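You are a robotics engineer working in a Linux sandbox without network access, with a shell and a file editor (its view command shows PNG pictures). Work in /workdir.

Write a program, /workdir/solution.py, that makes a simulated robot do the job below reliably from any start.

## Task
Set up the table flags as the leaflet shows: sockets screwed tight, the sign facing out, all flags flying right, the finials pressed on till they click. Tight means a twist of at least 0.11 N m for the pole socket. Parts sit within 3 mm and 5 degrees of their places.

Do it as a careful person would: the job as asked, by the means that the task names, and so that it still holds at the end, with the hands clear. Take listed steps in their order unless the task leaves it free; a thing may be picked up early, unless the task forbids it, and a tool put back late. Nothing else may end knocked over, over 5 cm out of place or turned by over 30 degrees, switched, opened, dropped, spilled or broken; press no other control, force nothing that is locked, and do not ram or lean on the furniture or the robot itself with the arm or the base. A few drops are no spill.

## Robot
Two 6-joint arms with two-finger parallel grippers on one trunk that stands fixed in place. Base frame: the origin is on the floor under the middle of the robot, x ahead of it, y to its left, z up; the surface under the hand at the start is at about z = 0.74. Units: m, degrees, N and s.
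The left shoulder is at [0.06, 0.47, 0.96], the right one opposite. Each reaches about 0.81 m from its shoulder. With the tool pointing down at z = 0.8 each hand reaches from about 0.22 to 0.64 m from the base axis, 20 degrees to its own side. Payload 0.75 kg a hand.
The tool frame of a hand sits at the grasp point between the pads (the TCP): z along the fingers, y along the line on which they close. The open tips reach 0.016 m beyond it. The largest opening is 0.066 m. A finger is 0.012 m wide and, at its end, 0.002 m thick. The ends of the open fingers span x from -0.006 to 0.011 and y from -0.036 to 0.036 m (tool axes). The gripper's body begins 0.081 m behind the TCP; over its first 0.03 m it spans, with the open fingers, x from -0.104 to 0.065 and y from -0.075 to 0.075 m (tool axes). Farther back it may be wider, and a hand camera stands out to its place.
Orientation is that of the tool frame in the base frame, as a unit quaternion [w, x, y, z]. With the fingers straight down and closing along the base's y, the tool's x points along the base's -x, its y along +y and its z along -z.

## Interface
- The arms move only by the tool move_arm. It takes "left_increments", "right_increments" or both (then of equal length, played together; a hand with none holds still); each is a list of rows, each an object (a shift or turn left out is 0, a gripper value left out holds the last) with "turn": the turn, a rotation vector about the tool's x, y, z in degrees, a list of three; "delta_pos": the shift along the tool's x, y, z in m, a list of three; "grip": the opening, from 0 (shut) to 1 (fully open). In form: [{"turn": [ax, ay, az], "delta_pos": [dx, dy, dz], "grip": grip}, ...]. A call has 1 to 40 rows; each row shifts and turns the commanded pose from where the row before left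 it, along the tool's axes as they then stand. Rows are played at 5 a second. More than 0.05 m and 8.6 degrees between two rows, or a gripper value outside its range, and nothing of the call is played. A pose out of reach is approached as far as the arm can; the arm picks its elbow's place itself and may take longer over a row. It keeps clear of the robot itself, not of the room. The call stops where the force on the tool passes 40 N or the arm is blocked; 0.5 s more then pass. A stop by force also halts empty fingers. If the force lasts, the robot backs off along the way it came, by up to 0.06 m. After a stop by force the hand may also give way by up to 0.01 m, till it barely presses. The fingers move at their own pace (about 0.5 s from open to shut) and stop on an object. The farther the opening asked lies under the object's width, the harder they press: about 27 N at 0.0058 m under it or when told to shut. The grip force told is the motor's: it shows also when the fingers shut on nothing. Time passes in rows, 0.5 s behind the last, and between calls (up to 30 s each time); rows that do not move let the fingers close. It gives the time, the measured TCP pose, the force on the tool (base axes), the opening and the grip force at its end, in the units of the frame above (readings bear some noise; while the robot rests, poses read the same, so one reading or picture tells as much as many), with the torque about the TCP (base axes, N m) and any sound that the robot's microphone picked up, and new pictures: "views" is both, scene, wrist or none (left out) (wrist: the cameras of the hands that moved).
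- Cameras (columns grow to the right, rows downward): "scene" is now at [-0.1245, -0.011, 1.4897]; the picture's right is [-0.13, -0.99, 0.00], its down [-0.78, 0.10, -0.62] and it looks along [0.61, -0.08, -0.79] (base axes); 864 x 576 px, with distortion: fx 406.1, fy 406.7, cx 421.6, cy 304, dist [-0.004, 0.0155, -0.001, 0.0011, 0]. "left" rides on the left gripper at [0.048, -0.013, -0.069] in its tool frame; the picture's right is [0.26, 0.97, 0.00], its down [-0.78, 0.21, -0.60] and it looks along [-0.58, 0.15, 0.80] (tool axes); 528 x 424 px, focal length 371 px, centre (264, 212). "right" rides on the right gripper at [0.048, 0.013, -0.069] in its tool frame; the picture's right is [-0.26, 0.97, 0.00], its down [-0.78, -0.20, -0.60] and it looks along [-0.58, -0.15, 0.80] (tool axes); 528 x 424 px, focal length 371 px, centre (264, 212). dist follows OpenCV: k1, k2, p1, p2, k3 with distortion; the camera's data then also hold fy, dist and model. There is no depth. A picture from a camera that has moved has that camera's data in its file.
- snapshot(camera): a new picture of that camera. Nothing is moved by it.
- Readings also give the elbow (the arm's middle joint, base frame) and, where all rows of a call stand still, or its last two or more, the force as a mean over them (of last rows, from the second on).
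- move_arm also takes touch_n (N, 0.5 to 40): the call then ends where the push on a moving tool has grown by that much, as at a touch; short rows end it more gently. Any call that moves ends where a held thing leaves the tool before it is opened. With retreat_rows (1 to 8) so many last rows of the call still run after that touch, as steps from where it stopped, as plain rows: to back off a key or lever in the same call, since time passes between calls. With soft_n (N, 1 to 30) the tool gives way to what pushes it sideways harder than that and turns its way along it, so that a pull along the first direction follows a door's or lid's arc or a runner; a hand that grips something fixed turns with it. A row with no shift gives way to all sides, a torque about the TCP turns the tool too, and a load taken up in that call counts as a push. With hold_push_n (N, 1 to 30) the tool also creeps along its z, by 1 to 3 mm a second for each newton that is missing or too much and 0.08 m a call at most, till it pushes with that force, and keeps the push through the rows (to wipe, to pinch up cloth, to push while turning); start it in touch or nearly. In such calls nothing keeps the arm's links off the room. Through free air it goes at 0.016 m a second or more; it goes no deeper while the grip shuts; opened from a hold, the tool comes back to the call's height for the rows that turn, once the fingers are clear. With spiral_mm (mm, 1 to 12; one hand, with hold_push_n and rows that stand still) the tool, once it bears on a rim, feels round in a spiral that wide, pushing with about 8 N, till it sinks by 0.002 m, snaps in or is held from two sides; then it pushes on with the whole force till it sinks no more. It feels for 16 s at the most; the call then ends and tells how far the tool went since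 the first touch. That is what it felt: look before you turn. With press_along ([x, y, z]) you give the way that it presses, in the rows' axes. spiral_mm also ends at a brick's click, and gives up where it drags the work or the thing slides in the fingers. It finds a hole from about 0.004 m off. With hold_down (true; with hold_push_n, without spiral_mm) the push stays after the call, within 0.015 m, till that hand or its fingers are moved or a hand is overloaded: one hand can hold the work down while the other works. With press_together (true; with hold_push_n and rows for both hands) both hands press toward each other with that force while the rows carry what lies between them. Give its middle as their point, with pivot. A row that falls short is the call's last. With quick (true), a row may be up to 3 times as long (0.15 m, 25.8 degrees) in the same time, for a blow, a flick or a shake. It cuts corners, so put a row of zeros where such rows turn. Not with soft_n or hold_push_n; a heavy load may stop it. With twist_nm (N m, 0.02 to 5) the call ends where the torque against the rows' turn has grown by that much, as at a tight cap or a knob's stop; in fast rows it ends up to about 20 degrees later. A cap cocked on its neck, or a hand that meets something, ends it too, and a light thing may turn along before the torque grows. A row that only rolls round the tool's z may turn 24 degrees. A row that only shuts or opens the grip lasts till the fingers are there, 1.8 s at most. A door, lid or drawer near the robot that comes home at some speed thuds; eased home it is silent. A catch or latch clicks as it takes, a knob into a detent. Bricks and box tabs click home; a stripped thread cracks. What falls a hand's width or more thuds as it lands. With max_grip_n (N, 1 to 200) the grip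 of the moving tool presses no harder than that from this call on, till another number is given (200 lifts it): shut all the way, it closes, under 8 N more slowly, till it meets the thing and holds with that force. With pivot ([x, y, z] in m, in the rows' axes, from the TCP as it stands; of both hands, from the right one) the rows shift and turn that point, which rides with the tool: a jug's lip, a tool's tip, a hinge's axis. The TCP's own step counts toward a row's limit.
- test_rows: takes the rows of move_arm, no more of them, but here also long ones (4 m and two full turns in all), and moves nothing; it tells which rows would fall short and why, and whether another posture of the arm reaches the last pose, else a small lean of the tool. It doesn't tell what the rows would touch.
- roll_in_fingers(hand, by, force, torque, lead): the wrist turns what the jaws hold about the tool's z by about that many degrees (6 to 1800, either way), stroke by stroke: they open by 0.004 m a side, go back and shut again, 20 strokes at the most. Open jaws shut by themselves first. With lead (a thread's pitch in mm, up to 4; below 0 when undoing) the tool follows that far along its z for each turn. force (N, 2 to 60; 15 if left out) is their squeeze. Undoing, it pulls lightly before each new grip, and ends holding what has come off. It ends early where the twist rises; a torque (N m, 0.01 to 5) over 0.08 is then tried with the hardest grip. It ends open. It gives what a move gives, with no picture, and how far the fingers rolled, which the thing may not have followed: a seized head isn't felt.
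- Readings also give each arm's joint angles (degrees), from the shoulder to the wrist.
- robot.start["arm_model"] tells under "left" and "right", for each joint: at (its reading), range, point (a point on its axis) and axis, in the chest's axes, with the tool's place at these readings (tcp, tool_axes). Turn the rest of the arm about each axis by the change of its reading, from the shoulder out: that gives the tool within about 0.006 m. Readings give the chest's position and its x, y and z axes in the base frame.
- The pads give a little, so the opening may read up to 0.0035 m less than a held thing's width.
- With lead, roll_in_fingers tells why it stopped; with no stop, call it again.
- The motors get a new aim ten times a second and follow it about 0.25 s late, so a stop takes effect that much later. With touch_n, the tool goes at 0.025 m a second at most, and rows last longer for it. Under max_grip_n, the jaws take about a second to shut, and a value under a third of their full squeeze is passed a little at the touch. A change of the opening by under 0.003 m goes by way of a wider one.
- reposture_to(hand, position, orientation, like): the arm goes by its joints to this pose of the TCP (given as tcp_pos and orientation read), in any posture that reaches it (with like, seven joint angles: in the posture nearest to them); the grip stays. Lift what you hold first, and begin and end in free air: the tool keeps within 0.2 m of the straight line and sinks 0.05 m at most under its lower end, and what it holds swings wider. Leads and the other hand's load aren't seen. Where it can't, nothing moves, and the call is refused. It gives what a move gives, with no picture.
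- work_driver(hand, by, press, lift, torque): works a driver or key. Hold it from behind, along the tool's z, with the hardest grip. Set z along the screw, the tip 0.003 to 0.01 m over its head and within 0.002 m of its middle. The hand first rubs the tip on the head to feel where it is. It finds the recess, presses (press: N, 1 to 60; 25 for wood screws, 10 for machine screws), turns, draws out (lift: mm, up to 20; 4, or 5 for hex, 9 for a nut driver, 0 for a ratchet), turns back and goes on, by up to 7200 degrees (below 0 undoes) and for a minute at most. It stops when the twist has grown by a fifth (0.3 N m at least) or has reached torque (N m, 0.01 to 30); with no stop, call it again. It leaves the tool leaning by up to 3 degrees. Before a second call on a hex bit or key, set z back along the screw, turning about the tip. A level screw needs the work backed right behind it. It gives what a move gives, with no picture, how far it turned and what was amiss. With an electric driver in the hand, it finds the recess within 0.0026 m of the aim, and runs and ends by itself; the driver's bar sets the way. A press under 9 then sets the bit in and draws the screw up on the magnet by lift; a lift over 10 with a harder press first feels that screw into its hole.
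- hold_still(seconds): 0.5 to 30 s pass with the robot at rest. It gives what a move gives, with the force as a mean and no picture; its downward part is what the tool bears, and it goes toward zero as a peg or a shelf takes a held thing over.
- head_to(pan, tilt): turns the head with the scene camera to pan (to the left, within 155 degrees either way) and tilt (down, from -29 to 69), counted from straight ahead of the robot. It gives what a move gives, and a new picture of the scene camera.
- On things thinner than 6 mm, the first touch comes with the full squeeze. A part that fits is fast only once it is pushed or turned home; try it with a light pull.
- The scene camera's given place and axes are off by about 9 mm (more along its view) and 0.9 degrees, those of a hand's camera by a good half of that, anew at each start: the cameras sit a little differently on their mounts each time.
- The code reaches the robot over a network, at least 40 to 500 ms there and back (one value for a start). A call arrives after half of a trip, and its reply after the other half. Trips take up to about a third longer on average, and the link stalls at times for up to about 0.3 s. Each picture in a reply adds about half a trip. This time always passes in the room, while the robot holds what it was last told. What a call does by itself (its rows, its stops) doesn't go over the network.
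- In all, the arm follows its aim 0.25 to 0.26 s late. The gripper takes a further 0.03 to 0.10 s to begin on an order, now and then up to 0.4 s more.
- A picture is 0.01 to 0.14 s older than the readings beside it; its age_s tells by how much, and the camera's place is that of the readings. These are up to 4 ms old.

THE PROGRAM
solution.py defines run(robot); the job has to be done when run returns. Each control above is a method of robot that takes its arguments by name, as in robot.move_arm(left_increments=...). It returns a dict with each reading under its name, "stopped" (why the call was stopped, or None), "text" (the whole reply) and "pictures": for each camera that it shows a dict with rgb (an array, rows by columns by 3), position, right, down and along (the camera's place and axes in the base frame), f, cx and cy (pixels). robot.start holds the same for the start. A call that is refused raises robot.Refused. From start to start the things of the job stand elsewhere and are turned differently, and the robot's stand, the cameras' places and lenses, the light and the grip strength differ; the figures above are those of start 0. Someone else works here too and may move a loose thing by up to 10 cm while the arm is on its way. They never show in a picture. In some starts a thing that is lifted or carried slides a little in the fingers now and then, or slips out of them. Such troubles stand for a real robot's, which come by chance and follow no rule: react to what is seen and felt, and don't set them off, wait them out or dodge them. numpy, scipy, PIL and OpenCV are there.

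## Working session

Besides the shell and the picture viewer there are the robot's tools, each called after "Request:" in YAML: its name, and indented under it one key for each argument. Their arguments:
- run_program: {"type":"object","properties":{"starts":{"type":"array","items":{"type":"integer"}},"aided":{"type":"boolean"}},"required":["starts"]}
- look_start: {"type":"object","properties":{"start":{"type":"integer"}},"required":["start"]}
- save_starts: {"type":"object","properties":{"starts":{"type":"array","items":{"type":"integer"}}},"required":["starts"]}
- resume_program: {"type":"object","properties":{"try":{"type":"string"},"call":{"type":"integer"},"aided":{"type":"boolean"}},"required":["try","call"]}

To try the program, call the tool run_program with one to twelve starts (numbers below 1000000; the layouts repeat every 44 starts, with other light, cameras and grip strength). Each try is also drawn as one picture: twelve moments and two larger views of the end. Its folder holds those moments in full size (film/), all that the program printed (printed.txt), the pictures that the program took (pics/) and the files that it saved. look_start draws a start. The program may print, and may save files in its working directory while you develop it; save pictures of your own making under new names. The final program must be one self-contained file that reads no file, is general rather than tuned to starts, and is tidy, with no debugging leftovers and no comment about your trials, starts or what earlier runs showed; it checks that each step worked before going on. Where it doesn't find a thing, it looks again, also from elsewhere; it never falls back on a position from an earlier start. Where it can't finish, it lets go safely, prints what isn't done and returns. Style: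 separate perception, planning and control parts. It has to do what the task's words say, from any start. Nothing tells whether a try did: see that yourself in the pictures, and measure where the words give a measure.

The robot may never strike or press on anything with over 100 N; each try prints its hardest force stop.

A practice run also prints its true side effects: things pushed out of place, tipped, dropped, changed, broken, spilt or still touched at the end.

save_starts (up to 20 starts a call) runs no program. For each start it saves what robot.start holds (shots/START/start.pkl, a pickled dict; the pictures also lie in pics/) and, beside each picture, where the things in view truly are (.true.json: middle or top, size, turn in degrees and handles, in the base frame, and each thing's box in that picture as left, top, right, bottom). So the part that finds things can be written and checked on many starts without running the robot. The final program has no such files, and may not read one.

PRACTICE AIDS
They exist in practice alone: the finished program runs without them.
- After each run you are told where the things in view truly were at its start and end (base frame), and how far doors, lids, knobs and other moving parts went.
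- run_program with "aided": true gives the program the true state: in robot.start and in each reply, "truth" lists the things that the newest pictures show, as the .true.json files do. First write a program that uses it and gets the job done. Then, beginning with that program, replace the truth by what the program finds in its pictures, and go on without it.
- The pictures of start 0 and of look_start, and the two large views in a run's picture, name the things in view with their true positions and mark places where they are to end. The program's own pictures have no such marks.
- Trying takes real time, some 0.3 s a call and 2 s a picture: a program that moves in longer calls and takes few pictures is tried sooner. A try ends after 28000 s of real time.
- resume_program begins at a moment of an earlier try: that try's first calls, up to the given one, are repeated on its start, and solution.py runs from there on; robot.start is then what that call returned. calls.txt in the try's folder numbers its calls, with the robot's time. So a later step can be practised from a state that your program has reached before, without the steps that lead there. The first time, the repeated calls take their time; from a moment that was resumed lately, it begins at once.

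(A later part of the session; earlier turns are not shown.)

```bash
cd /workdir && cat dev/p2_perception.py dev/p2z_survey.py
```

```text
# ======================================================================================
# Perception
# ======================================================================================

EDGE_BIAS = 0.3


def yellowness(colour):
    return (colour[..., 0] + colour[..., 1] - 2 * colour[..., 2]) / (colour.sum(-1) + 30)


def lightness(colour):
    return np.log(colour.sum(-1) + 30)


def saturation(colour):
    return np.ptp(colour, axis=-1) / (colour.max(-1) + 20)


# A tone is stronger in a piece than round it; a shade only tells what the piece itself looks like.
TONES = {
    'brass': lambda colour: 2 * yellowness(colour),
    'red': lambda colour: 2 * (colour[..., 0] - colour[..., 1]) / (colour.sum(-1) + 30),
    'wood': lambda colour: 4 * yellowness(colour),
    'board': lambda colour: -6 * yellowness(colour),
    'bright': lightness,
    'dark': lambda colour: -lightness(colour),
}
SHADES = {
    'any': lambda colour: 1.0,
    'pale': lambda colour: (0.42 - saturation(colour)) / 0.15,
    'dyed': lambda colour: (saturation(colour) - 0.10) / 0.12,
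}


def contrast(tone, inside, outside):
    """From 0 to 1: how much two colours look like a piece of this tone and its surround."""
    if tone in TONES:
        return np.clip((TONES[tone](inside) - TONES[tone](outside)) / 0.35, 0, 1)
    return np.clip(np.linalg.norm(inside - outside, axis=-1) / 35, 0, 1) * np.clip(SHADES[tone](inside), 0, 1)


class View:
    """One picture. Its covers are the solids, in the camera's frame, that may hide things."""

    def __init__(self, picture):
        self.rgb = np.asarray(picture['rgb'])
        self.focal = np.array([picture['f'], picture.get('fy', picture['f'])])
        self.centre = np.array([picture['cx'], picture['cy']]) - 0.5
        if np.any(picture.get('dist', 0)):
            lens = np.array([[self.focal[0], 0, self.centre[0]], [0, self.focal[1], self.centre[1]], [0, 0, 1]])
            self.rgb = cv2.undistort(self.rgb, lens, np.asarray(picture['dist'], float))
        self.smooth = cv2.GaussianBlur(self.rgb.astype(np.float32), (0, 0), 0.7)
        self.size = np.array(self.rgb.shape[1::-1])
        u, _, v = np.linalg.svd(np.c_[picture['right'], picture['down'], picture['along']])
        self.told = pose(picture['position'], u @ v)
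        self.pose = self.told
        self.covers = []

    def behind(self, solids):
        """The same picture with these solids among its covers."""
        view = copy(self)
        view.covers = self.covers + [solid.at(inverse(self.pose)) for solid in solids]
        return view

    def pixels(self, points):
        return points[..., :2] / points[..., 2:] * self.focal + self.centre

    def colours(self, pixels):
        pixels = pixels.astype(np.float32)
        return cv2.remap(self.smooth, pixels[..., 0], pixels[..., 1], cv2.INTER_LINEAR,
                         borderMode=cv2.BORDER_REPLICATE)

    def on_level(self, pixels, z):
        """Where the rays through the pixels meet the level plane at height z."""
        flat = (np.asarray(pixels) - self.centre) / self.focal
        rays = np.concatenate([flat, np.ones(flat.shape[:-1] + (1,))], -1) @ self.pose[:3, :3].T
        return self.pose[:3, 3] + rays * ((z - self.pose[2, 3]) / np.minimum(rays[..., 2:], -1e-6))

    def hull(self, points, near=0.012):
        """The corners of a convex piece's silhouette, in the camera's frame."""
        front = points[:, 2] > near
        if not front.any():
            return points[:0]
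        if not front.all():
            a, b = points[front][:, None], points[~front][None]
            cut = a + (b - a) * (a[..., 2:] - near) / (a[..., 2:] - b[..., 2:])
            points = np.concatenate([points[front], cut.reshape(-1, 3)])
        return points[cv2.convexHull(self.pixels(points).astype(np.float32), returnPoints=False)[:, 0]]

    @staticmethod
    def hidden(points, covers, margin):
        result = np.zeros(len(points), bool)
        for cover in covers:
            slope = points @ cover.planes[:, :3].T
            crossing = (margin - cover.planes[:, 3]) / np.where(slope == 0, 1e-12, slope)
            enter = np.where(slope < 0, crossing, 0).max(1, initial=0)
            result |= enter < np.where(slope >= 0, crossing, 1).min(1, initial=1)
        return result

    def outline(self, solids, to_camera, step=3.0):
        """Visible points along the silhouettes: (tone, points, outward normals) for each. Like tones merge."""
        hulls = [self.hull(carry(to_camera, solid.points)) for solid in solids]
        rims = []
        for corners in hulls:
            pixels = self.pixels(corners)
            sides = np.roll(pixels, -1, 0) - pixels
            lengths = np.linalg.norm(sides, axis=1) + 1e-9
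            rims.append((pixels, np.c_[sides[:, 1], -sides[:, 0]] / lengths[:, None], lengths))
        result = []
        for k, (corners, (_, normals, lengths)) in enumerate(zip(hulls, rims)):
            if len(corners) < 3:
                continue
            ends = np.r_[0, np.cumsum(lengths)]
            along = np.arange(step / 2, ends[-1], step)
            side = np.searchsorted(ends, along) - 1
            a, b = corners[side], np.roll(corners, -1, 0)[side]
            share = ((along - ends[side]) / lengths[side])[:, None]
            points = a + (b - a) * share * a[:, 2:] / (share * a[:, 2:] + (1 - share) * b[:, 2:])
            pixels = self.pixels(points)
            keep = ((pixels > 4) & (pixels < self.size - 5)).all(1) & (points[:, 2] > 0.02)
            points, pixels, normals = points[keep], pixels[keep], normals[side[keep]]
            unlike = [solid.at(to_camera) for solid in solids if solid.tone != solids[k].tone]
            keep = ~(self.hidden(points, self.covers, 0.0008) | self.hidden(points, unlike, -0.0003))
            for j, (others, outward, _) in enumerate(rims):
                if j != k and len(others) >= 3 and solids[j].tone == solids[k].tone:
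                    keep &= ((pixels + normals) @ outward.T - (others * outward).sum(1)).max(1) > 0
            if keep.any():
                result.append((solids[k].tone, points[keep], normals[keep]))
        return result

    def find_edges(self, tone, pixels, normals, reach):
        """For each outline point, the offset along its normal to the likeliest edge, and its weight."""
        steps = np.arange(-reach - 2, reach + 2.01, 0.5)
        line = pixels[:, None] + steps[:, None] * normals[:, None]
        aside = np.c_[-normals[:, 1], normals[:, 0]][:, None]
        colour = sum(self.colours(line + k * aside) for k in (-1, 0, 1)) / 3
        slope = np.linalg.norm(colour[:, 5:-3] - colour[:, 3:-5], axis=-1)
        peak = np.zeros(slope.shape, bool)
        peak[:, 1:-1] = (slope[:, 1:-1] >= slope[:, :-2]) & (slope[:, 1:-1] > slope[:, 2:])
        weight = peak * contrast(tone, colour[:, :-8], colour[:, 8:]) * slope / (slope + 6)
        steps = steps[4:-4]
        best = np.clip((weight * np.exp(-0.8 * (steps / reach) ** 2)).argmax(1), 1, len(steps) - 2)
        row = np.arange(len(pixels))
        before, at, after = (slope[row, best + k] for k in (-1, 0, 1))
        fine = np.clip(0.5 * (before - after) / (before - 2 * at + after - 1e-9), -1, 1)
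        return steps[best] + 0.5 * fine, weight[row, best]

    def motion(self, points):
        """Pixel shift of each point for a twist in the camera's frame: n x 2 x 6."""
        rows = np.zeros((len(points), 2, 3))
        rows[:, 0, 0], rows[:, 1, 1] = self.focal
        rows[:, :, 2] = -self.focal * points[:, :2] / points[:, 2:]
        rows /= points[:, 2, None, None]
        return np.concatenate([rows, np.cross(points[:, None], rows)], -1)


@dataclass
class Fit:
    """A fitted pose, its covariance in its own frame, and the share of the outline that edges bear out."""
    pose: np.ndarray
    covariance: np.ndarray
    support: float = 0.0
    points: int = 0
    score: float = -np.inf

    @property
    def good(self):
        return self.support > 0.35 and self.points >= 12


@dataclass
class Sight:
    """Groups of solids seen in a view; to_camera takes the frame of the sought pose to the camera's."""
    view: View
    groups: list
    to_camera: np.ndarray

    def outlines(self, where, step=3.0):
        return [piece for solids in self.groups for piece in self.view.outline(solids, self.to_camera @ where, step)]


def sight_of(view, kind, guess, to_camera):
    """What is best to be seen of a part: the sign's white rim is often lost against the leaflet."""
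    if kind != 'sign':
        return Sight(view, [SHAPES[kind]], to_camera)
    from_front = inverse(to_camera @ guess)[0, 3] < -0.05
    return Sight(view.behind(SLOT_RIM), [SIGN_FACE if from_front else SHAPES[kind]], to_camera)


def emphasis(count):
    """Long outlines must not outvote short ones, since their errors are not independent."""
    return min(1.0, np.sqrt(50 / count))


class Shifts:
    """Rates small changes of a pose quickly, by shifting its outline over the picture.

    A change is counted in standard deviations along modes, from the one that shows least to the one that shows most.
    """

    def __init__(self, sight, where, covariance, step):
        self.view, self.where, self.pieces = sight.view, where, sight.outlines(where, step)
        self.step, self.modes, self.across = step, np.linalg.cholesky(covariance), np.zeros((1, 6))
        if self.pieces:
            points, normals = (np.concatenate([piece[k] for piece in self.pieces]) for k in (1, 2))
            shift = self.view.motion(points) @ adjoint(sight.to_camera @ where) @ self.modes
            across = np.einsum('ni,nij->nj', normals, shift)
            axes = np.linalg.eigh(across.T @ across)[1]
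            self.shift, self.across, self.modes = shift @ axes, across @ axes, self.modes @ axes

    def rate(self, trials, width):
        score, first = np.zeros(len(trials)), 0
        for tone, part, outward in self.pieces:
            pick = np.unique(np.linspace(0, len(part) - 1, int(240 / self.step)).astype(int))
            moved = self.view.pixels(part[pick]) + np.einsum('nij,kj->kni', self.shift[first + pick], trials)
            inside, outside = (self.view.colours(moved + side * width * outward[pick]) for side in (-1, 1))
            count = len(part) * self.step / 3
            score += contrast(tone, inside, outside).mean(1) * count * emphasis(count)
            first += len(part)
        return score

    def pose(self, trial):
        return self.where @ from_twist(self.modes @ trial)


def likely_poses(sight, guess, covariance, count):
    """Coarse search: shifts the outline over the picture as far as the covariance allows."""
    shifts = Shifts(sight, guess, covariance, step=6.0)
    size = np.sqrt(np.mean(shifts.across ** 2, axis=0))
    axes = [np.linspace(-3, 3, 2 * min(int(s * 1.2), most) + 1) if s > 0.85 and most else [0.0]
            for s, most in zip(size, (0, 0, 1, 3, 14, 16))]
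    trials = np.array(list(product(*axes)))
    trials = trials[np.linalg.norm(trials, axis=1) < 3.6]
    score, found = shifts.rate(trials, 2.5) - 0.6 * (trials ** 2).sum(1), []
    while len(found) < count and np.isfinite(score).any():
        best = trials[score.argmax()]
        found.append(shifts.pose(best))
        score[(((trials - best) * size) ** 2).sum(1) < 25] = -np.inf
    return found


def other_poses(sight, where, covariance):
    """Where else the outline fits well, along each mode; a few short edges are easily matched wrongly."""
    shifts, found = Shifts(sight, where, covariance, step=3.0), []
    for mode, size in zip(np.eye(6), np.percentile(np.abs(shifts.across), 97, axis=0)):
        pixels = np.arange(-25, 25.1, 0.7)
        pixels = pixels[(np.abs(pixels) < 4.5 * size) & (np.abs(pixels) > 1.8)]
        if len(pixels):
            trials = np.r_[0, pixels / size][:, None] * mode
            score = shifts.rate(trials, 1.5)
            peaks = [k for k in range(2, len(score) - 1) if score[k - 1] < score[k] >= score[k + 1]]
            found += [(score[k] / (score[0] + 1), shifts.pose(trials[k])) for k in peaks]
    return [where for share, where in sorted(found, key=lambda entry: -entry[0])[:4] if share > 0.75]


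def refine(sights, start, guess, covariance, reaches=(7, 5, 3.5, 2.5, 2.5)):
    """Pulls the outlines onto the pictures' edges. A seventh unknown is how far blur swells an outline."""
    prior, where = block_diag(np.linalg.inv(covariance), 1 / EDGE_BIAS ** 2), start
    for reach in reaches:
        rows, offsets, weights, shares = [], [], [], []
        for sight in sights:
            to_camera = adjoint(sight.to_camera @ where)
            for tone, points, normals in sight.outlines(where):
                offset, weight = sight.view.find_edges(tone, sight.view.pixels(points), normals, reach)
                motion = np.einsum('ni,nij->nj', normals, sight.view.motion(points)) @ to_camera
                rows.append(np.c_[motion, np.ones(len(points))])
                offsets.append(offset)
                weights.append(weight)
                shares.append(np.full(len(points), emphasis(len(points))))
        if not rows:
            return Fit(guess, covariance)
        rows, offsets, weights, shares = map(np.concatenate, (rows, offsets, weights, shares))
        away, step = np.r_[to_twist(inverse(guess) @ where), 0], np.zeros(7)
        for _ in range(4):
            left = offsets - rows @ step
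            trust = weights * shares / (1 + (left / (0.3 * reach)) ** 2) ** 2 / (0.35 * reach) ** 2
            information = rows.T @ (rows * trust[:, None]) + prior
            step = np.linalg.solve(information, rows.T @ (trust * offsets) - prior @ away)
        where = where @ from_twist(step[:6])
    agree = np.minimum(weights / 0.35, 1) * np.exp(-0.5 * (offsets - rows @ step) ** 2)
    score = agree @ shares - 0.5 * (away + step) @ prior @ (away + step)
    return Fit(where, np.linalg.inv(information)[:6, :6], agree @ shares / shares.sum(), len(agree), score)


def fit_pose(sights, guess, covariance, tries=3, slides=()):
    """The pose near the guess at which the solids best explain the pictures. It is also tried shifted by the slides."""
    def best(fits):
        return max(fits, key=lambda fit: fit.score)

    fit = best(refine(sights, start, guess, covariance) for start in likely_poses(sights[0], guess, covariance, tries))
    fit = best([fit] + [refine(sights, fit.pose @ pose(slide), guess, covariance) for slide in slides])
    for _ in range(2):
        others = other_poses(sights[0], fit.pose, covariance)
        last, fit = fit, best([fit] + [refine(sights, start, guess, covariance, (3.5, 2.5, 2.5)) for start in others])
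        if fit.score < last.score + 2:
            break
    return fit


def find_board(view):
    """The board's pose in the base frame, from a picture of the scene camera, or None. Sets the view's pose."""
    pieces = [(BOARD, 1.0), (PLINTH, 1.0), (SLOT_RIM, 0.5)]
    best = -np.inf, None
    for x, y, yaw in product((0.35, 0.45, 0.55), (-0.2, -0.1, 0, 0.1), (-8, -4, 0, 4, 8)):
        where = pose([x, y, 0], turn_z(yaw * DEG))
        shifts = np.array(list(product(np.arange(-5, 5.1, 1), np.arange(-5, 5.1, 1), [0]))) * 0.01
        score = np.zeros(len(shifts))
        for solids, weight in pieces:
            for tone, points, normals in view.outline(solids, inverse(view.told) @ where, step=12.0):
                pixels = view.pixels(points + (shifts @ view.told[:3, :3])[:, None])
                edge = contrast(tone, view.colours(pixels - 4 * normals), view.colours(pixels + 4 * normals))
                score += weight * edge.mean(1)
        best = max(best, (score.max(), shifted(where, shifts[score.argmax()])), key=lambda entry: entry[0])
    guess = best[1]
    doubt = spread(np.array([8, 8, 1]), np.array([0.1, 0.1, 2.5])) + seen_from(inverse(guess) @ view.told, spread(9, 0.7))
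    groups = [BOARD, PLINTH, SLOT_RIM] + [[solid] for solid in WOODWORK[:3]]
    fit = fit_pose([Sight(view, groups, inverse(view.told))], guess, doubt, tries=4)
    if fit.support < 0.4:
        return None
    view.pose = inverse(fit.pose) @ view.told
    level = turn_between(fit.pose[:3, 2], UP)
    origin = view.told[:3, 3] + level @ (fit.pose[:3, 3] - view.told[:3, 3])
    return pose(origin * [1, 1, 0], level @ fit.pose[:3, :3])


BOARD_COLOUR = np.array([73, 77, 79])
# For each colour: its hue and how far that may stray, in degrees, and its usual saturation.
PAINTS = {'brass': (44, 16, 0.5), 'teal': (177, 25, 0.55), 'orange': (25, 10, 0.7), 'purple': (275, 35, 0.35),
          'red': (6, 14, 0.5)}
PAINTED = {'socket': SHAPES['socket'], 'finial': SHAPES['finial'], 'pole': SHAPES['pole'][:1],
           'flag': SHAPES['flag'][1:], 'sign': SHAPES['sign']}


def surface_z(spot):
    """The height of what a loose part rests on at this spot."""
    solid = FURNITURE[:3]
    return solid[((solid[:, 0, :2] < spot[:2]) & (spot[:2] < solid[:, 1, :2])).all(1), 1, 2].max(initial=TABLE_Z)


def resting_poses(kind):
    """The ways in which a part can stand or lie, with the middle of its paint over the origin."""
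    turns = [turn_z(yaw * DEG) for yaw in {'flag': range(0, 360, 10), 'sign': range(-90, 90, 10)}.get(kind, [0])]
    if kind in ROUND:
        turns += [turn_z(yaw * DEG) @ turn_y(np.pi / 2) for yaw in range(0, 360, 10 if kind == 'pole' else 30)]
    points = np.concatenate([solid.points for solid in SHAPES[kind]])
    paint = np.concatenate([solid.points for solid in PAINTED[kind]])
    middle = (paint.min(0) + paint.max(0)) / 2
    return [(pose(np.r_[-(r @ middle)[:2], -(points @ r[2]).min()], r), middle) for r in turns]


class Survey:
    """Finds the loose parts by their colours in a picture of the scene camera."""

    def __init__(self, view):
        self.view, self.to_camera = view, inverse(view.pose)
        board = np.median(view.smooth[self.mask(BOARD) > 0], axis=0)
        balanced = view.smooth * (BOARD_COLOUR / board / 255).astype(np.float32)
        self.hue, self.saturation, _ = cv2.split(cv2.cvtColor(balanced, cv2.COLOR_RGB2HSV))
        self.open = self.mask([block((-300, 165), (-540, 560), (740, 790)), block((-300, 100), (-420, 0), (740, 825))])
        self.explain(SLOT_RIM + WOODWORK)

    def mask(self, solids):
        """How much of each pixel the solids cover."""
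        result = np.zeros(self.view.size[::-1], np.uint8)
        for solid in solids:
            corners = self.view.pixels(self.view.hull(carry(self.to_camera, solid.points)))
            cv2.fillConvexPoly(result, np.round(corners * 16).astype(np.int32), 1, shift=4)
        return result.astype(np.float32)

    def explain(self, solids):
        """Takes what is known out of the search."""
        self.open *= 1 - cv2.dilate(self.mask(solids), np.ones((3, 3)))

    def paint(self, colour):
        hue, stray, usual = PAINTS[colour]
        return (np.abs((self.hue - hue + 180) % 360 - 180) < stray) * np.clip(4 * self.saturation / usual - 2.6, 0, 1)

    def shows(self, part):
        """The share of a part's paint that is seen where the part should be."""
        mask = self.mask([solid.at(part.pose) for solid in PAINTED[part.kind]])
        return (mask * self.paint(part.colour)).sum() / max(mask.sum(), 1)

    def match(self, kind, paint, pixel, rest, middle):
        """Slides one resting pose's silhouette round a pixel: (how well it covers the paint, pose)."""
        height, spot = carry(rest, middle)[2], np.array([0, 0, BOARD_Z])
        for _ in range(2):
            spot = self.view.on_level(pixel, surface_z(spot) + height)
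        where = shifted(rest, spot - height * UP)
        mask = self.mask([solid.at(where) for solid in PAINTED[kind]])
        x, y, w, h = cv2.boundingRect(mask.astype(np.uint8))
        reach = 10
        if min(x, y) < reach + 2 or (self.view.size - [x + w, y + h]).min() < reach + 2:
            return 0.0, where
        shape = mask[y - 2:y + h + 2, x - 2:x + w + 2]
        window = np.s_[y - 2 - reach:y + h + 2 + reach, x - 2 - reach:x + w + 2 + reach]
        inside, around, known = (cv2.matchTemplate(image[window], template, cv2.TM_CCORR) for image, template in (
            (paint, shape), (paint, cv2.dilate(shape, np.ones((5, 5))) - shape), (1 - self.open, shape)))
        score = inside / (shape.sum() - 0.5 * known + around) * (0.88 + 0.12 * rest[2, 2])
        _, best, _, place = cv2.minMaxLoc(score)
        return best, shifted(where, self.view.on_level(pixel + np.array(place) - reach, spot[2]) - spot)

    def search(self, kind, colour):
        """The likeliest pose for a part that is not yet accounted for, or None."""
        paint = (self.paint(colour) * self.open).astype(np.float32)
        _, _, stats, pixels = cv2.connectedComponentsWithStats((paint > 0.5).astype(np.uint8))
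        found = [self.match(kind, paint, pixel, *rest) for pixel in pixels[1:][stats[1:, cv2.CC_STAT_AREA] >= 8]
                 for rest in resting_poses(kind)]
        found = sorted(found, key=lambda entry: -entry[0])
        if not found or found[0][0] < 0.25:
            return None
        if kind in SET_DOWN:
            return found[0][1]
        sight = Sight(self.view, [SHAPES[kind]], self.to_camera)
        fits = [refine([sight], where, where, resting_doubt(where, 4, 4), (3.5, 2.5, 2.5))
                for score, where in found[:40] if score > 0.7 * found[0][0]]
        return max(fits, key=lambda fit: fit.score).pose


def identify(view, kind, spot):
    """How a small part stands or lies near a spot, from a close picture."""
    sight, fits = Sight(view, [SHAPES[kind]], inverse(view.pose)), []
    for rest, _ in resting_poses(kind):
        where = shifted(rest, np.r_[spot[:2], surface_z(spot)])
        doubt = resting_doubt(where, 8, 1, 2, 1) if rest[2, 2] > 0.5 else resting_doubt(where, 8, 12, 4, 12)
        middle = pose(HEIGHT[kind] / 2 * UP)
        fits.append(fit_pose([sight], where, seen_from(middle, doubt), tries=2))
    return max(fits, key=lambda fit: fit.score * fit.support)


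def resting_doubt(where, shift, yaw, lift=0.5, tilt=0.3):
    """The covariance, in its own frame, of a part that may have slid and turned on its surface."""
    level = spread(np.array([shift, shift, lift]), np.array([tilt, tilt, yaw]))
    return seen_from(pose(rotation=where[:3, :3].T), level)
```

```bash
cd /workdir && cat dev/p3_planning.py dev/p3z_grasps.py; ./summ.sh 032
```

```text
# ======================================================================================
# Planning
# ======================================================================================

JOINT_LOW = np.array([-170, -95, 20, -165, -100, -168]) * DEG
JOINT_HIGH = np.array([170, 67, 165, 165, 120, 168]) * DEG
JOINT_SAG = np.array([0, 1.08, 0.51, 0.45, 0.4, 0]) * DEG
JOINT_SLACK = np.array([0.26, 0, 0, 0.06, 0.06, 0.3]) * DEG
JOINT_LOADED_SLACK = np.array([0, 0.70, 0.39, 0, 0, 0]) * DEG
JOINT_STIFFNESS = np.array([50, 265, 227, 10, 37, 10.0])
ROBOT_DECK = np.array([(-1, -1, 0), (0.19, 1, 0.835)])
UPPER_ARM, FOREARM, HAND_LENGTH = np.array([0.0596, 0, 0.3]), 0.3, 0.1997


def grip_axes(heading, lean):
    """Tool axes for fingers that close level and lean from straight down toward the heading."""
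    return turn_z(heading) @ turn_y(-lean) @ np.diag([-1.0, 1.0, -1.0])


class Linkage:
    """The nominal kinematics of one arm in the robot's base frame."""

    def __init__(self, side):
        self.sign = -1 if side == 'left' else 1
        self.shoulder = np.array([0.06, -0.47 * self.sign, 0.96])

    def chain(self, q):
        """The tool's pose, a point on each joint's axis, and these axes."""
        waist = turn_z(self.sign * q[0])
        fore = waist @ turn_y(q[1] + q[2])
        rolled = fore @ turn_z(self.sign * q[3])
        tool = rolled @ turn_y(q[4]) @ turn_z(self.sign * q[5])
        elbow = self.shoulder + waist @ turn_y(q[1]) @ UPPER_ARM
        wrist = elbow + FOREARM * fore[:, 2]
        points = np.array([self.shoulder, self.shoulder, elbow, wrist, wrist, wrist])
        axes = np.array([self.sign * UP, waist[:, 1], waist[:, 1], self.sign * fore[:, 2], rolled[:, 1],
                         self.sign * tool[:, 2]])
        return pose(wrist + HAND_LENGTH * tool[:, 2], tool), points, axes

    def tool(self, q):
        return self.chain(q)[0]

    def jacobian(self, q, point=(0, 0, 0)):
        """The shift of a point on the tool and the tool's turn, in base axes, for each joint's turn."""
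        tool, points, axes = self.chain(q)
        return np.r_[np.cross(axes, carry(tool, point) - points).T, axes.T]

    def levers(self, q):
        """Roughly, how hard the arm's weight turns each joint."""
        tool, points, axes = self.chain(q)
        middle = points[3] + 0.1 * tool[:3, 2]
        return np.cross(middle - points, -UP)[:, None].dot(axes.T)[np.arange(6), 0, np.arange(6)] / [1, .5, .3, .1, .1, 1]

    def joints(self, tool):
        """Joint angles for a tool pose, or None where the wrist is out of reach."""
        wrist = tool[:3, 3] - HAND_LENGTH * tool[:3, 2] - self.shoulder
        upper, crook = np.linalg.norm(UPPER_ARM), np.arctan2(UPPER_ARM[0], UPPER_ARM[2])
        cosine = (wrist @ wrist - upper ** 2 - FOREARM ** 2) / (2 * upper * FOREARM)
        if abs(cosine) > 1:
            return None
        bend, waist = np.arccos(cosine), np.arctan2(wrist[1], wrist[0])
        rise = (np.arctan2(np.hypot(wrist[0], wrist[1]), wrist[2])
                - np.arctan2(FOREARM * np.sin(bend), upper + FOREARM * cosine))
        rest = (turn_z(waist) @ turn_y(rise + bend)).T @ tool[:3, :3]
        return np.array([self.sign * waist, rise - crook, bend + crook, self.sign * np.arctan2(rest[1, 2], rest[0, 2]),
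                         np.arccos(np.clip(rest[2, 2], -1, 1)), self.sign * np.arctan2(rest[2, 1], -rest[2, 0])])


class Calibration:
    """Learns from the hand's pictures where the tool truly is for given joint readings.

    A Kalman filter over the base's place, the joints' zeros, their sag and play, and a
    remainder that holds only near the posture of the last picture.
    """
    BASE, ZERO, SAG, PLAY, REST = (slice(k, k + 6) for k in range(0, 30, 6))
    REST_SPREAD = spread(1.0, 0.35)
    PICTURE_SPREAD = spread(0.35, 0.15)

    def __init__(self, linkage, base):
        self.linkage, self.base = linkage, base
        self.state = np.zeros(30)
        deviations = np.r_[[0.010] * 3, [0.006, 0.006, 0.012], np.array([1.2, 1.2, 1.5, 2.5, 2.5, 2.5]) * DEG,
                           np.array([0, 0.5, 0.5, 0.5, 0.5, 0]) * DEG, np.array([0.1, 0.1, 0.1, 0.3, 0.3, 0.3]) * DEG]
        self.covariance = np.diag(np.r_[deviations ** 2, np.diag(self.REST_SPREAD)])
        self.anchor = np.zeros(6)

    def _nearness(self, q):
        return np.exp(-0.5 * np.sum(((q - self.anchor) / ([0.3] * 3 + [0.7] * 3)) ** 2))

    def _bend(self, state, q, drift):
        return state[self.ZERO] + state[self.SAG] * self.linkage.levers(q) + state[self.PLAY] * drift

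    def true_tool(self, q, drift, state=None):
        state = self.state if state is None else state
        return (from_twist(state[self.BASE]) @ self.base @ self.linkage.tool(q + self._bend(state, q, drift))
                @ from_twist(state[self.REST] * self._nearness(q)))

    def joints(self, tool, drift=0.0):
        """The joint readings at which the tool truly has this pose, or None."""
        goal = inverse(from_twist(self.state[self.BASE]) @ self.base) @ tool
        q = self.linkage.joints(goal)
        for _ in range(2):
            if q is None:
                return None
            true = self.linkage.joints(goal @ from_twist(-self.state[self.REST] * self._nearness(q)))
            q = None if true is None else true - self._bend(self.state, q, drift)
        return q

    def predict(self, q, drift):
        """Moves the remainder to this posture; gives the tool's pose and its covariance."""
        fade = np.ones(30)
        fade[self.REST] = self._nearness(q)
        self.state *= fade
        self.covariance *= np.outer(fade, fade)
        self.covariance[self.REST, self.REST] += (1 - fade[-1] ** 2) * self.REST_SPREAD
        self.anchor = q
        tool = self.true_tool(q, drift)
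        self.effect = np.array([to_twist(inverse(tool) @ self.true_tool(q, drift, self.state + 1e-5 * axis))
                                for axis in np.eye(30)]).T / 1e-5
        return tool, self.effect @ self.covariance @ self.effect.T + self.PICTURE_SPREAD

    def loosen(self):
        """Allows for the plinth having crept, since all places are reckoned from it."""
        self.covariance[self.BASE, self.BASE] += spread(np.array([2.0, 2.0, 0]), np.array([0, 0, 0.5]))

    def correct(self, error, before, after):
        """Takes in that a picture moved the predicted pose by error and shrank its covariance."""
        gain = self.covariance @ self.effect.T @ np.linalg.inv(before)
        self.state += gain @ error
        self.covariance -= gain @ (before - after) @ gain.T


def between(start, goal, count):
    """Poses on the straight way from start to goal, without the start."""
    swing = Rotation.from_matrix(goal[:3, :3] @ start[:3, :3].T).as_rotvec()
    return [pose(start[:3, 3] + share * (goal[:3, 3] - start[:3, 3]), turn(share * swing) @ start[:3, :3])
            for share in np.arange(1, count + 1) / count]


def gap(a, b):
    """Distance and angle between two poses."""
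    twist = to_twist(inverse(a) @ b)
    return np.linalg.norm(twist[:3]), np.linalg.norm(twist[3:])


def hand_beads(opening):
    finger = FINGER_BEADS + [0, opening / 2, 0, 0]
    return np.r_[finger, finger * [1, -1, 1, 1], BODY_BEADS]


def strain(q):
    """Grows near the arm's full stretch, the wrist's dead point and the joints' ends."""
    beyond = np.array([(55 * DEG - q[2]) / 20, (30 * DEG - q[4]) / 15, (q[4] - 95 * DEG) / 20, (abs(q[3]) - 90 * DEG) / 50,
                       (abs(q[5]) - 120 * DEG) / 35, (q[2] - 145 * DEG) / 15, (34 * DEG - q[2]) / 6]) / DEG
    return np.sum(np.maximum(beyond, 0) ** 2) + 0.05 * (q[3] ** 2 + q[5] ** 2)


def crowding(clearance):
    return np.inf if clearance < 0.001 else 3 * max(0, 1 - clearance / 0.012) ** 2


class Space:
    """Tells which postures and ways are free for one arm, with its hand and load as given.

    Whim adds chance to the costs, so that a step that has failed is tried in another way.
    """
    chance = np.random.default_rng(0)

    def __init__(self, calibration, moving, obstacles, whim=0.0):
        self.calibration, self.moving, self.obstacles, self.whim = calibration, moving, obstacles, whim
        self.boxes = np.r_[FURNITURE, [ROBOT_DECK + calibration.base[:3, 3]]]

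    def posture(self, tool):
        """Joint readings for a tool pose, or None if it is out of range or near the wrist's dead point."""
        q = self.calibration.joints(tool)
        if q is None or (q < JOINT_LOW).any() or (q > JOINT_HIGH).any() or q[4] < 10 * DEG:
            return None
        return q

    def spheres(self, q):
        tool = self.calibration.true_tool(q, 0.0)
        nominal, joints, _ = self.calibration.linkage.chain(q)
        elbow, wrist = carry(tool @ inverse(nominal), joints[2:4])
        return np.r_[carry_beads(tool, self.moving), np.c_[np.linspace(wrist, elbow, 7), np.full(7, 0.035)]]

    def clearance(self, q):
        spheres = self.spheres(q)
        centres, radii = spheres[:, :3], spheres[:, 3:]
        beyond = np.maximum(self.boxes[:, 0] - centres[:, None], centres[:, None] - self.boxes[:, 1])
        to_boxes = np.linalg.norm(np.maximum(beyond, 0), axis=-1) + np.minimum(beyond.max(-1), 0)
        to_beads = cdist(centres, self.obstacles[:, :3]) - self.obstacles[:, 3]
        return min((to_boxes - radii).min(), (to_beads - radii).min())

    def easiest(self, choices, dislike=lambda run: 0.0, keep=0.0):
        """Of several runs of tool poses, the one with the most ease and room beyond keep: (cost, run)."""
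        rated = []
        for run in choices:
            postures = list(takewhile(lambda q: q is not None, map(self.posture, run)))
            if len(postures) == len(run):
                cost = max(map(strain, postures)) + dislike(run) + self.whim * self.chance.random()
                rated.append((cost, postures, run))
        best = np.inf, None
        for cost, postures, run in sorted(rated, key=lambda entry: entry[0]):
            if cost < best[0]:
                cost += crowding(min(map(self.clearance, postures)) - keep)
                best = min(best, (cost, run), key=lambda entry: entry[0])
        return best

    def steps(self, start, goal, length, angle):
        """Evenly spaced postures from start to goal, without the start."""
        linkage = self.calibration.linkage
        sweep = [linkage.tool(q) for q in np.linspace(start, goal, 7)]
        shift, swing = 6 * np.max([gap(a, b) for a, b in zip(sweep, sweep[1:])], axis=0)
        count = int(max(shift / length, swing / angle, np.abs(goal - start).max() / (1.5 * angle))) + 1
        return list(np.linspace(start, goal, count + 1)[1:])

    def route(self, start, goal, margin=0.02):
        """Postures to pass on the way from start to goal, the goal included, or None."""
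        ends = [(self.calibration.true_tool(q, 0.0), self.clearance(q)) for q in (start, goal)]
        known = {}

        def free(a, b):
            key = (a.tobytes(), b.tobytes())
            if key not in known:
                known[key] = all(self.clearance(q) > needed(q) for q in self.steps(a, b, 0.012, 5 * DEG))
            return known[key]

        def needed(q):
            place = self.calibration.true_tool(q, 0.0)[:3, 3]
            return min([margin] + [0.7 * room - 0.001 + 0.1 * np.linalg.norm(place - tool[:3, 3]) for tool, room in ends])

        def lifted(tool):
            back = unit((carry(self.calibration.base, self.calibration.linkage.shoulder) - tool[:3, 3]) * [1, 1, 0])
            offsets = [rise * UP + pull * back for rise in (0, 0.05, 0.1, 0.17, 0.25) for pull in (0, 0.07, 0.15)]
            postures = [self.posture(shifted(tool, offset)) for offset in offsets[1:]]
            return [[]] + [[q] for q in postures if q is not None]

        ways = [[start] + a + b + [goal] for a in lifted(ends[0][0]) for b in lifted(ends[1][0])]
        for way in sorted(ways, key=lambda way: len(way) * 0.1 + np.abs(np.diff(way, axis=0))[:, :3].sum()):
            if all(free(a, b) for a, b in zip(way, way[1:])):
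                return way[1:]
        return None


PAD = np.array([0.003, 0.0, 0.006])
STAND_OFF = 0.045
OPENING = {'socket': 0.040, 'finial': 0.036, 'pole': 0.030, 'flag': 0.034, 'sign': 0.024}


@dataclass(eq=False)
class Grasp:
    """A way to hold a part: the part's pose in the tool's frame, and how much it is disliked."""
    in_hand: np.ndarray
    cost: float


def grasp(height, lean, cost=0.0, heading=0, aside=0, short=0, shallow=0):
    """The pads meet at this height on the part, or short of it; in mm and degrees, and in the part's axes."""
    axes = grip_axes(heading * DEG, lean * DEG)
    spot = np.array([0, aside, height]) - turn_z(heading * DEG)[:, 0] * short - axes[:, 2] * shallow
    return Grasp(inverse(pose(spot * MM - axes @ PAD, axes)), cost)


FITTING_GRASPS = {
    'socket': ([grasp(29, lean, (lean / 50) ** 2) for lean in range(0, 71, 10)]
               + [grasp(29, lean, 0.5 + (lean / 50) ** 2, shallow=4) for lean in (50, 60, 70)]),
    'finial': ([grasp(20.4, lean, ((lean - 35) / 40) ** 2) for lean in range(10, 91, 10)]
               + [grasp(20.4, lean, 0.5 + ((lean - 35) / 40) ** 2, shallow=4.5) for lean in range(40, 91, 10)]),
    'pole': [grasp(52, lean, ((lean - 50) / 30) ** 2) for lean in (50, 60, 70)],
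    'flag': ([grasp(height, lean, ((lean - 50) / 40) ** 2 + (off / 45) ** 4, -90 + off, short=abs(off) / 13)
              for height, lean in ((30, 40), (30, 50), (35, 60), (45, 70)) for off in (-30, -15, 0, 15, 30, 40)]
             + [grasp(height, lean, cost + (off / 15) ** 2, 90 + off) for off in (-10, 0)
                for height, lean, cost in ((60, 10, 0.5), (60, 20, 0.5), (60, 30, 0.5), (62, 39, 1.5))]),
    'sign': [grasp(24, lean, (lean / 50) ** 2 + (aside / 50) ** 2, 90 * side, -aside * side)
             for lean in (0, 15, 30, 45) for side in (1, -1) for aside in (0, 20, 40)],
}
ODD_LEANS = (-110, -90, -70, -50, -40, -30, -20, 80, 100)
PASSING_GRASPS = {
    'socket': FITTING_GRASPS['socket'] + [grasp(29, lean, 1 + abs(lean) / 70, shallow=4) for lean in ODD_LEANS],
    'finial': FITTING_GRASPS['finial'] + [grasp(20.4, lean, 1 + abs(lean) / 70, shallow=4.5)
                                          for lean in ODD_LEANS + (-140, -125, 115, 130, 145)],
    'pole': [grasp(height, lean, ((lean - 50) / 40) ** 2) for height in (130, 155) for lean in (30, 45, 60, 75, 90)],
    'flag': [grasp(58, lean, 0.0, 90, -80) for lean in (0, 15, 30, 45)],
    'sign': FITTING_GRASPS['sign'],
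}


def on_cloth(kind, in_hand):
    return kind == 'flag' and carry(inverse(in_hand), PAD)[1] < -0.03


def held_flat(kind, in_hand):
    return kind == 'sign' or on_cloth(kind, in_hand)


def centred(kind, in_hand):
    """The nearest pose in the hand that the two flat pads allow."""
    normal, axis, spot = in_hand[:3, 0], in_hand[:3, 2], carry(inverse(in_hand), PAD)
    if held_flat(kind, in_hand):
        swing, spot = turn_between(normal, [0, np.sign(normal[1]), 0]), spot * [0, 1, 1]
    elif kind == 'finial':
        swing, spot = np.eye(3), BALL * UP
    else:
        swing, spot = turn_between(axis, unit(axis * [1, 0, 1])), spot * UP
    return pose(carry(in_hand, spot) * [1, 0, 1], swing @ in_hand[:3, :3]) @ pose(-spot)


def tool_poses(kind, where, in_hand):
    """The tool's poses, with the fingers closing level, that hold a part at this pose."""
    spins = np.arange(0, 360, 10) * DEG if kind in ROUND else [0.0]
    tools = [where @ pose(rotation=turn_z(angle)) @ inverse(in_hand) for angle in spins]
    return [tool for tool in tools if abs(tool[2, 1]) < 0.09 or kind not in ROUND]


def backed(tool, distance=STAND_OFF):
    return tool @ pose([0, 0, -distance])


def visit(space, kind, where, rise, in_hand, keep=0.0):
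    """The easiest way to take or leave a part that goes up by rise: (cost, tool pose, raised tool pose).

    A flag turns on its pole, so high up it may fly another way.
    """
    def moved(tool, swing, height):
        return shifted(where, height * UP) @ pose(rotation=turn_z(swing * DEG)) @ inverse(where) @ tool

    swings = range(-45, 46, 15) if kind == 'flag' and rise > HEIGHT[kind] else [0]
    runs = ([tool, backed(tool), moved(tool, swing, rise)] + [moved(tool, swing, 0.0)] * bool(swing)
            for tool in tool_poses(kind, where, in_hand) for swing in swings)
    cost, run = space.easiest(runs, lambda run: gap(run[0], run[2])[1], keep)
    return (cost, run[0], run[2]) if run else (cost, None, None)


def viewpoint(space, mount, spot, slope, width=0.0, across=None):
    """A tool pose whose camera has a clear sight of a spot and so much round it: (cost, pose).

    The camera looks down at about the given slope and, if it can, at right angles to across.
    """
    def aimed(heading, lean, distance):
        axes = grip_axes(heading * DEG, lean * DEG)
        ray = axes @ mount[:3, :3] @ unit([0, -0.28 if width else -0.12, 1])
        return [pose(spot - distance * ray - axes @ mount[:3, 3], axes)]

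    def dislike(run):
        line = carry(run[0], mount[:3, 3]) - spot
        distance, ray = np.linalg.norm(line), unit(line)
        sight = spot + np.arange(0.03, distance, 0.008)[:, None] * ray
        blocked = (cdist(sight, space.obstacles[:, :3]) - space.obstacles[:, 3]).min() < 0.005
        skew = 0.0 if across is None else ray @ unit(across * [1, 1, 0])
        return (5 * blocked + 6 * skew ** 2 + 6 * (np.arcsin(ray[2]) - slope) ** 2
                + ((distance - 0.13 - 0.45 * width) / 0.12) ** 2)

    choices = (aimed(*entry) for entry in product(range(-100, 101, 10), range(-20, 71, 15), (0.14, 0.18, 0.23, 0.29)))
    cost, run = space.easiest(choices, dislike, keep=0.012)
    return cost, run and run[0]


def side_step(space, view, mount, start, bearer):
    """Where a hand's camera, covered as in the view, sees a bearer's top better than at start; None if nowhere near."""
    def seen(tool):
        to_camera = inverse(tool @ mount)
        top = [carry(to_camera, bearer.top)]
        return sum((cdist(points, top) < 0.045).sum() for _, points, _ in view.outline(bearer.solids(), to_camera))

    steps = product((0.0, -0.025, -0.05, -0.08, -0.11), (0.0, -0.02, 0.02, -0.04, 0.04), [0.0])
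    goals = [shifted(start, turn_z(yaw_of(start)) @ step) for step in steps]
    runs = [between(start, goal, 4) for goal in goals if seen(goal) > 1.6 * seen(start) + 15]
    run = space.easiest(runs, lambda run: 12 * gap(start, run[-1])[0] - 0.1 * seen(run[-1]))[1]
    return run and run[-1]


def outward(hand, spot):
    """The heading from a hand's shoulder to a spot."""
    away = spot - carry(hand.calibration.base, hand.linkage.shoulder)
    return np.arctan2(away[1], away[0])


def calibration_poses(hand):
    """Unlike tool poses from which the plinth is in full view, the farthest first."""
    sign = hand.linkage.sign
    for aside, slope, width, heading in ((0.02, 50, 0.35, 10), (0.06, 70, 0.2, 50), (0.04, 40, 0.15, 25)):
        spot, across = np.array([0.06, -sign * aside, PLINTH_Z]), turn_z(sign * heading * DEG)[:, 1]
        tool = viewpoint(hand.space(FULL_OPENING), hand.mount, spot, slope * DEG, width, across)[1]
        if tool is not None:
            yield tool


@dataclass
class Arc:
    """The headings between which a hand can turn a socket, and the one that points away from its shoulder."""
    merit: float = -np.inf
    hand: object = None
    lean: float = 0.0
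    low: float = 0.0
    high: float = 0.0
    outward: float = 0.0


def neck_grasp(lean):
    return grasp(28, lean)


def base_grasp(lean):
    """The fingertips on a socket's base, with their lowest corner just clear of the plinth."""
    return grasp(2.4 + 3.9 * np.cos(lean * DEG) + 6.4 * np.sin(lean * DEG), lean, shallow=5)


def widest_arc(hand, socket):
    space, best = hand.space(0.030, ignore=[socket, hand.other]), Arc()
    away = outward(hand, socket.foot)
    headings = away + np.arange(-100, 101, 5) * DEG

    def free(lean, heading):
        neck, base = (pose(socket.foot, turn_z(heading)) @ inverse(hold(lean).in_hand) for hold in (neck_grasp, base_grasp))
        return space.posture(base) is not None and space.easiest([[neck, backed(neck)]])[0] < 3 + space.whim

    for lean in range(0, 71, 10):
        for is_free, group in groupby(headings, key=partial(free, lean)):
            run = list(group)
            if is_free and len(run) > 4:
                merit = run[-1] - run[0] - 0.7 * lean * DEG
                best = max(best, Arc(merit, hand, lean, run[0], run[-1], away), key=lambda arc: arc.merit)
    return best


# Once a part is held, a way may pass this much closer to things than a plan would.
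LENIENCE = 0.003


@dataclass
class Carry:
    """How a part gets to its place: the hand that takes it and, if it must be gripped anew, where and how."""
    cost: float = np.inf
    hand: object = None
    hold: Grasp = None
    station: np.ndarray = None
    next_holds: dict = None


def stations(part, base, parts, lying=False):
    """Poses between the two arms at which a part can be gripped anew: on the board, or in the air."""
    middle = base[1, 3]
    if part.kind not in SET_DOWN:
        return [pose([base[0, 3] + x, middle + y, z], turn_z(yaw * DEG)) for x, y, z in
                product((0.24, 0.30), (-0.06, 0, 0.06), (0.86,)) for yaw in ((0,) if part.kind in ROUND else (-20, 0, 20))]
    spots = [np.array([x, middle + y, BOARD_Z]) for x, y in product((-0.125, -0.085, -0.045), (-0.1, -0.05, 0, 0.05, 0.1, 0.2))]
    others = np.concatenate([FIXED_BEADS] + [carry_beads(other.pose, BEADS[other.kind]) for other in parts if other is not part])
    spots = [spot for spot in spots if cdist([spot], others[:, :3]).min() > 0.045]
    if lying:
        return [shifted(rest, spot) for spot in spots[::2] for rest, _ in resting_poses(part.kind)[1::2]]
    return [pose(spot) for spot in spots]


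def grasp_costs(space, kind, grasps, where, rise):
    """The cost of each grasp that can take or leave a part at this pose."""
    costs = {hold: visit(space, kind, where, rise, hold.in_hand)[0] for hold in grasps}
    return {hold: cost for hold, cost in costs.items() if np.isfinite(cost)}


def best_grasp(space, kind, costs, where, rise):
    """Of grasps with their costs so far, the best that also serves at this pose: (cost, grasp, tool pose)."""
    best = np.inf, None, None
    for hold in sorted(costs, key=lambda hold: costs[hold] + hold.cost):
        if costs[hold] + hold.cost < best[0]:
            cost, tool, _ = visit(space, kind, where, rise, hold.in_hand)
            best = min(best, (costs[hold] + hold.cost + cost, hold, tool), key=lambda entry: entry[0])
    return best


def plan_passing(part, giver, taker, next_holds, extra, limit, lying=False):
    """The easiest way, if it costs under limit, for the giver to bring a part to where the taker gets one of these holds."""
    kind, best = part.kind, Carry(limit)
    least = extra + min((cost + hold.cost for hold, cost in next_holds.items()), default=np.inf)
    if least >= limit or taker.load is part and taker is not giver:
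        return Carry()
    space, lift = giver.space(OPENING[kind], ignore=[part, giver.other]), LIFT if kind in SET_DOWN else 0.0
    if giver.load is part:
        picks = {Grasp(giver.in_hand, 0.0): 0.0}
    else:
        picks = grasp_costs(space, kind, PASSING_GRASPS[kind], part.pose, part.rise)
    for station in stations(part, giver.calibration.base, giver.parts, lying):
        first, hold, tool = best_grasp(space, kind, picks, station, lift)
        if first + least < best.cost:
            there = [] if kind in SET_DOWN else [giver.spheres(tool), giver.spheres(backed(tool))]
            second = best_grasp(taker.space(OPENING[kind], ignore=[part, taker.other], also=there), kind, next_holds, station, lift)[0]
            best = min(best, Carry(first + extra + second, giver, hold, station, next_holds), key=lambda way: way.cost)
    return best if best.hand else Carry()


def plan_carry(hands, part, seat, rise):
    """The easiest way to bring a part, loose or held, to a seat that it goes down into from rise above."""
    kind, best = part.kind, Carry()
    holder = next((hand for hand in hands if hand.load is part), None)
    spaces = {hand: hand.space(OPENING[kind], ignore=[part, hand.other]) for hand in hands}
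    if holder and not on_cloth(kind, holder.in_hand):
        if np.isfinite(visit(spaces[holder], kind, seat, rise, holder.in_hand, -LENIENCE)[0]):
            return Carry(0.0, holder)
    fits = {hand: grasp_costs(spaces[hand], kind, FITTING_GRASPS[kind], seat, rise) for hand in hands}
    for hand in [] if holder else hands:
        cost, hold, _ = best_grasp(spaces[hand], kind, fits[hand], part.pose, part.rise)
        best = min(best, Carry(cost, hand, hold), key=lambda way: way.cost)
    pairs = [(giver, taker) for giver, taker in product(hands, hands) if giver is not taker or kind in SET_DOWN]
    detours = [(giver, taker, fits[taker], 2.0, False) for giver, taker in pairs]
    if kind in SET_DOWN and not part.upright:
        detours += [(giver, taker, fits[taker], 4.0, True) for giver, taker in pairs]
    if kind not in SET_DOWN and holder:
        detours += [(holder, holder.other, dict.fromkeys(FITTING_GRASPS[kind] + PASSING_GRASPS[kind], 0.0), 30.0, False)]
    for giver, taker, next_holds, extra, lying in detours:
        best = min(best, plan_passing(part, giver, taker, next_holds, extra, best.cost, lying), key=lambda way: way.cost)
    return best


def plan_swing(hands, flag):
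    """The hand and tool pose with which a flag on its pole is best turned to fly to the right."""
    best = np.inf, None, None
    upright = flag.pose @ pose(rotation=turn_z(-yaw_of(flag.pose)))
    for hand in hands:
        space = hand.space(OPENING['flag'], ignore=[flag, hand.other])
        costs = grasp_costs(space, 'flag', FITTING_GRASPS['flag'], upright, 0.0)
        cost, _, tool = best_grasp(space, 'flag', costs, flag.pose, 0.0)
        best = min(best, (cost, hand, tool), key=lambda entry: entry[0])
    return best[1:]
== 032_start47 END 1023 1801.9 | probes 2 | tries  | yaw -0.6 0.6 -1.9 
== 032_start48 END 1107 1808.7 | probes 1 | tries middlesocket:2 leftpole:2  | yaw -2.1 -1.7 -0.6 
== 032_start50 END 1550 2242.6 | probes 2 | tries leftsocket:2 leftflag:8 leftflag:8  | yaw -0.3 -3.9 -0.7 -9.1 -0.5 
== 032_start51 END 1181 2060.9 | probes 2 | tries leftflag:8  | yaw 5.2 0.1 3.4 -1.5 -0.8 
== 032_start53 END 1013 1592.0 | probes 1 | tries  | yaw 0.9 0.9 -0.4 
== 032_start54 END 1544 2361.4 | probes 2 | tries leftpole:2 leftflag:8 leftflag:8  | yaw 7.8 0.6 -4.4 -0.2 -9.0 -0.8 
== 032_start57 END 1035 1823.7 | probes 1 | tries middlepole:2  | yaw 0.6 1.6 -0.3 
== 032_start59 END 1018 1898.8 | probes 3 | tries  | yaw -1.7 0.9 0.1 
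== 032_start67 END 1213 2322.9 | probes 1 | tries leftflag:8  | yaw 6.1 -0.2 -0.6 -14.3 -0.5 
== 032_start84 END 1129 1725.6 | probes 1 | tries  | yaw -2.9 -0.9 -2.7 -2.5 -1.7 
== 032_start85 END 1055 1893.3 | probes 1 | tries  | yaw -3.1 0.2 -2.3 -0.2 
== 032_start86 END 1303 1963.0 | probes 6 | tries  | yaw 1.4 -0.3 -5.2 0.1 
```

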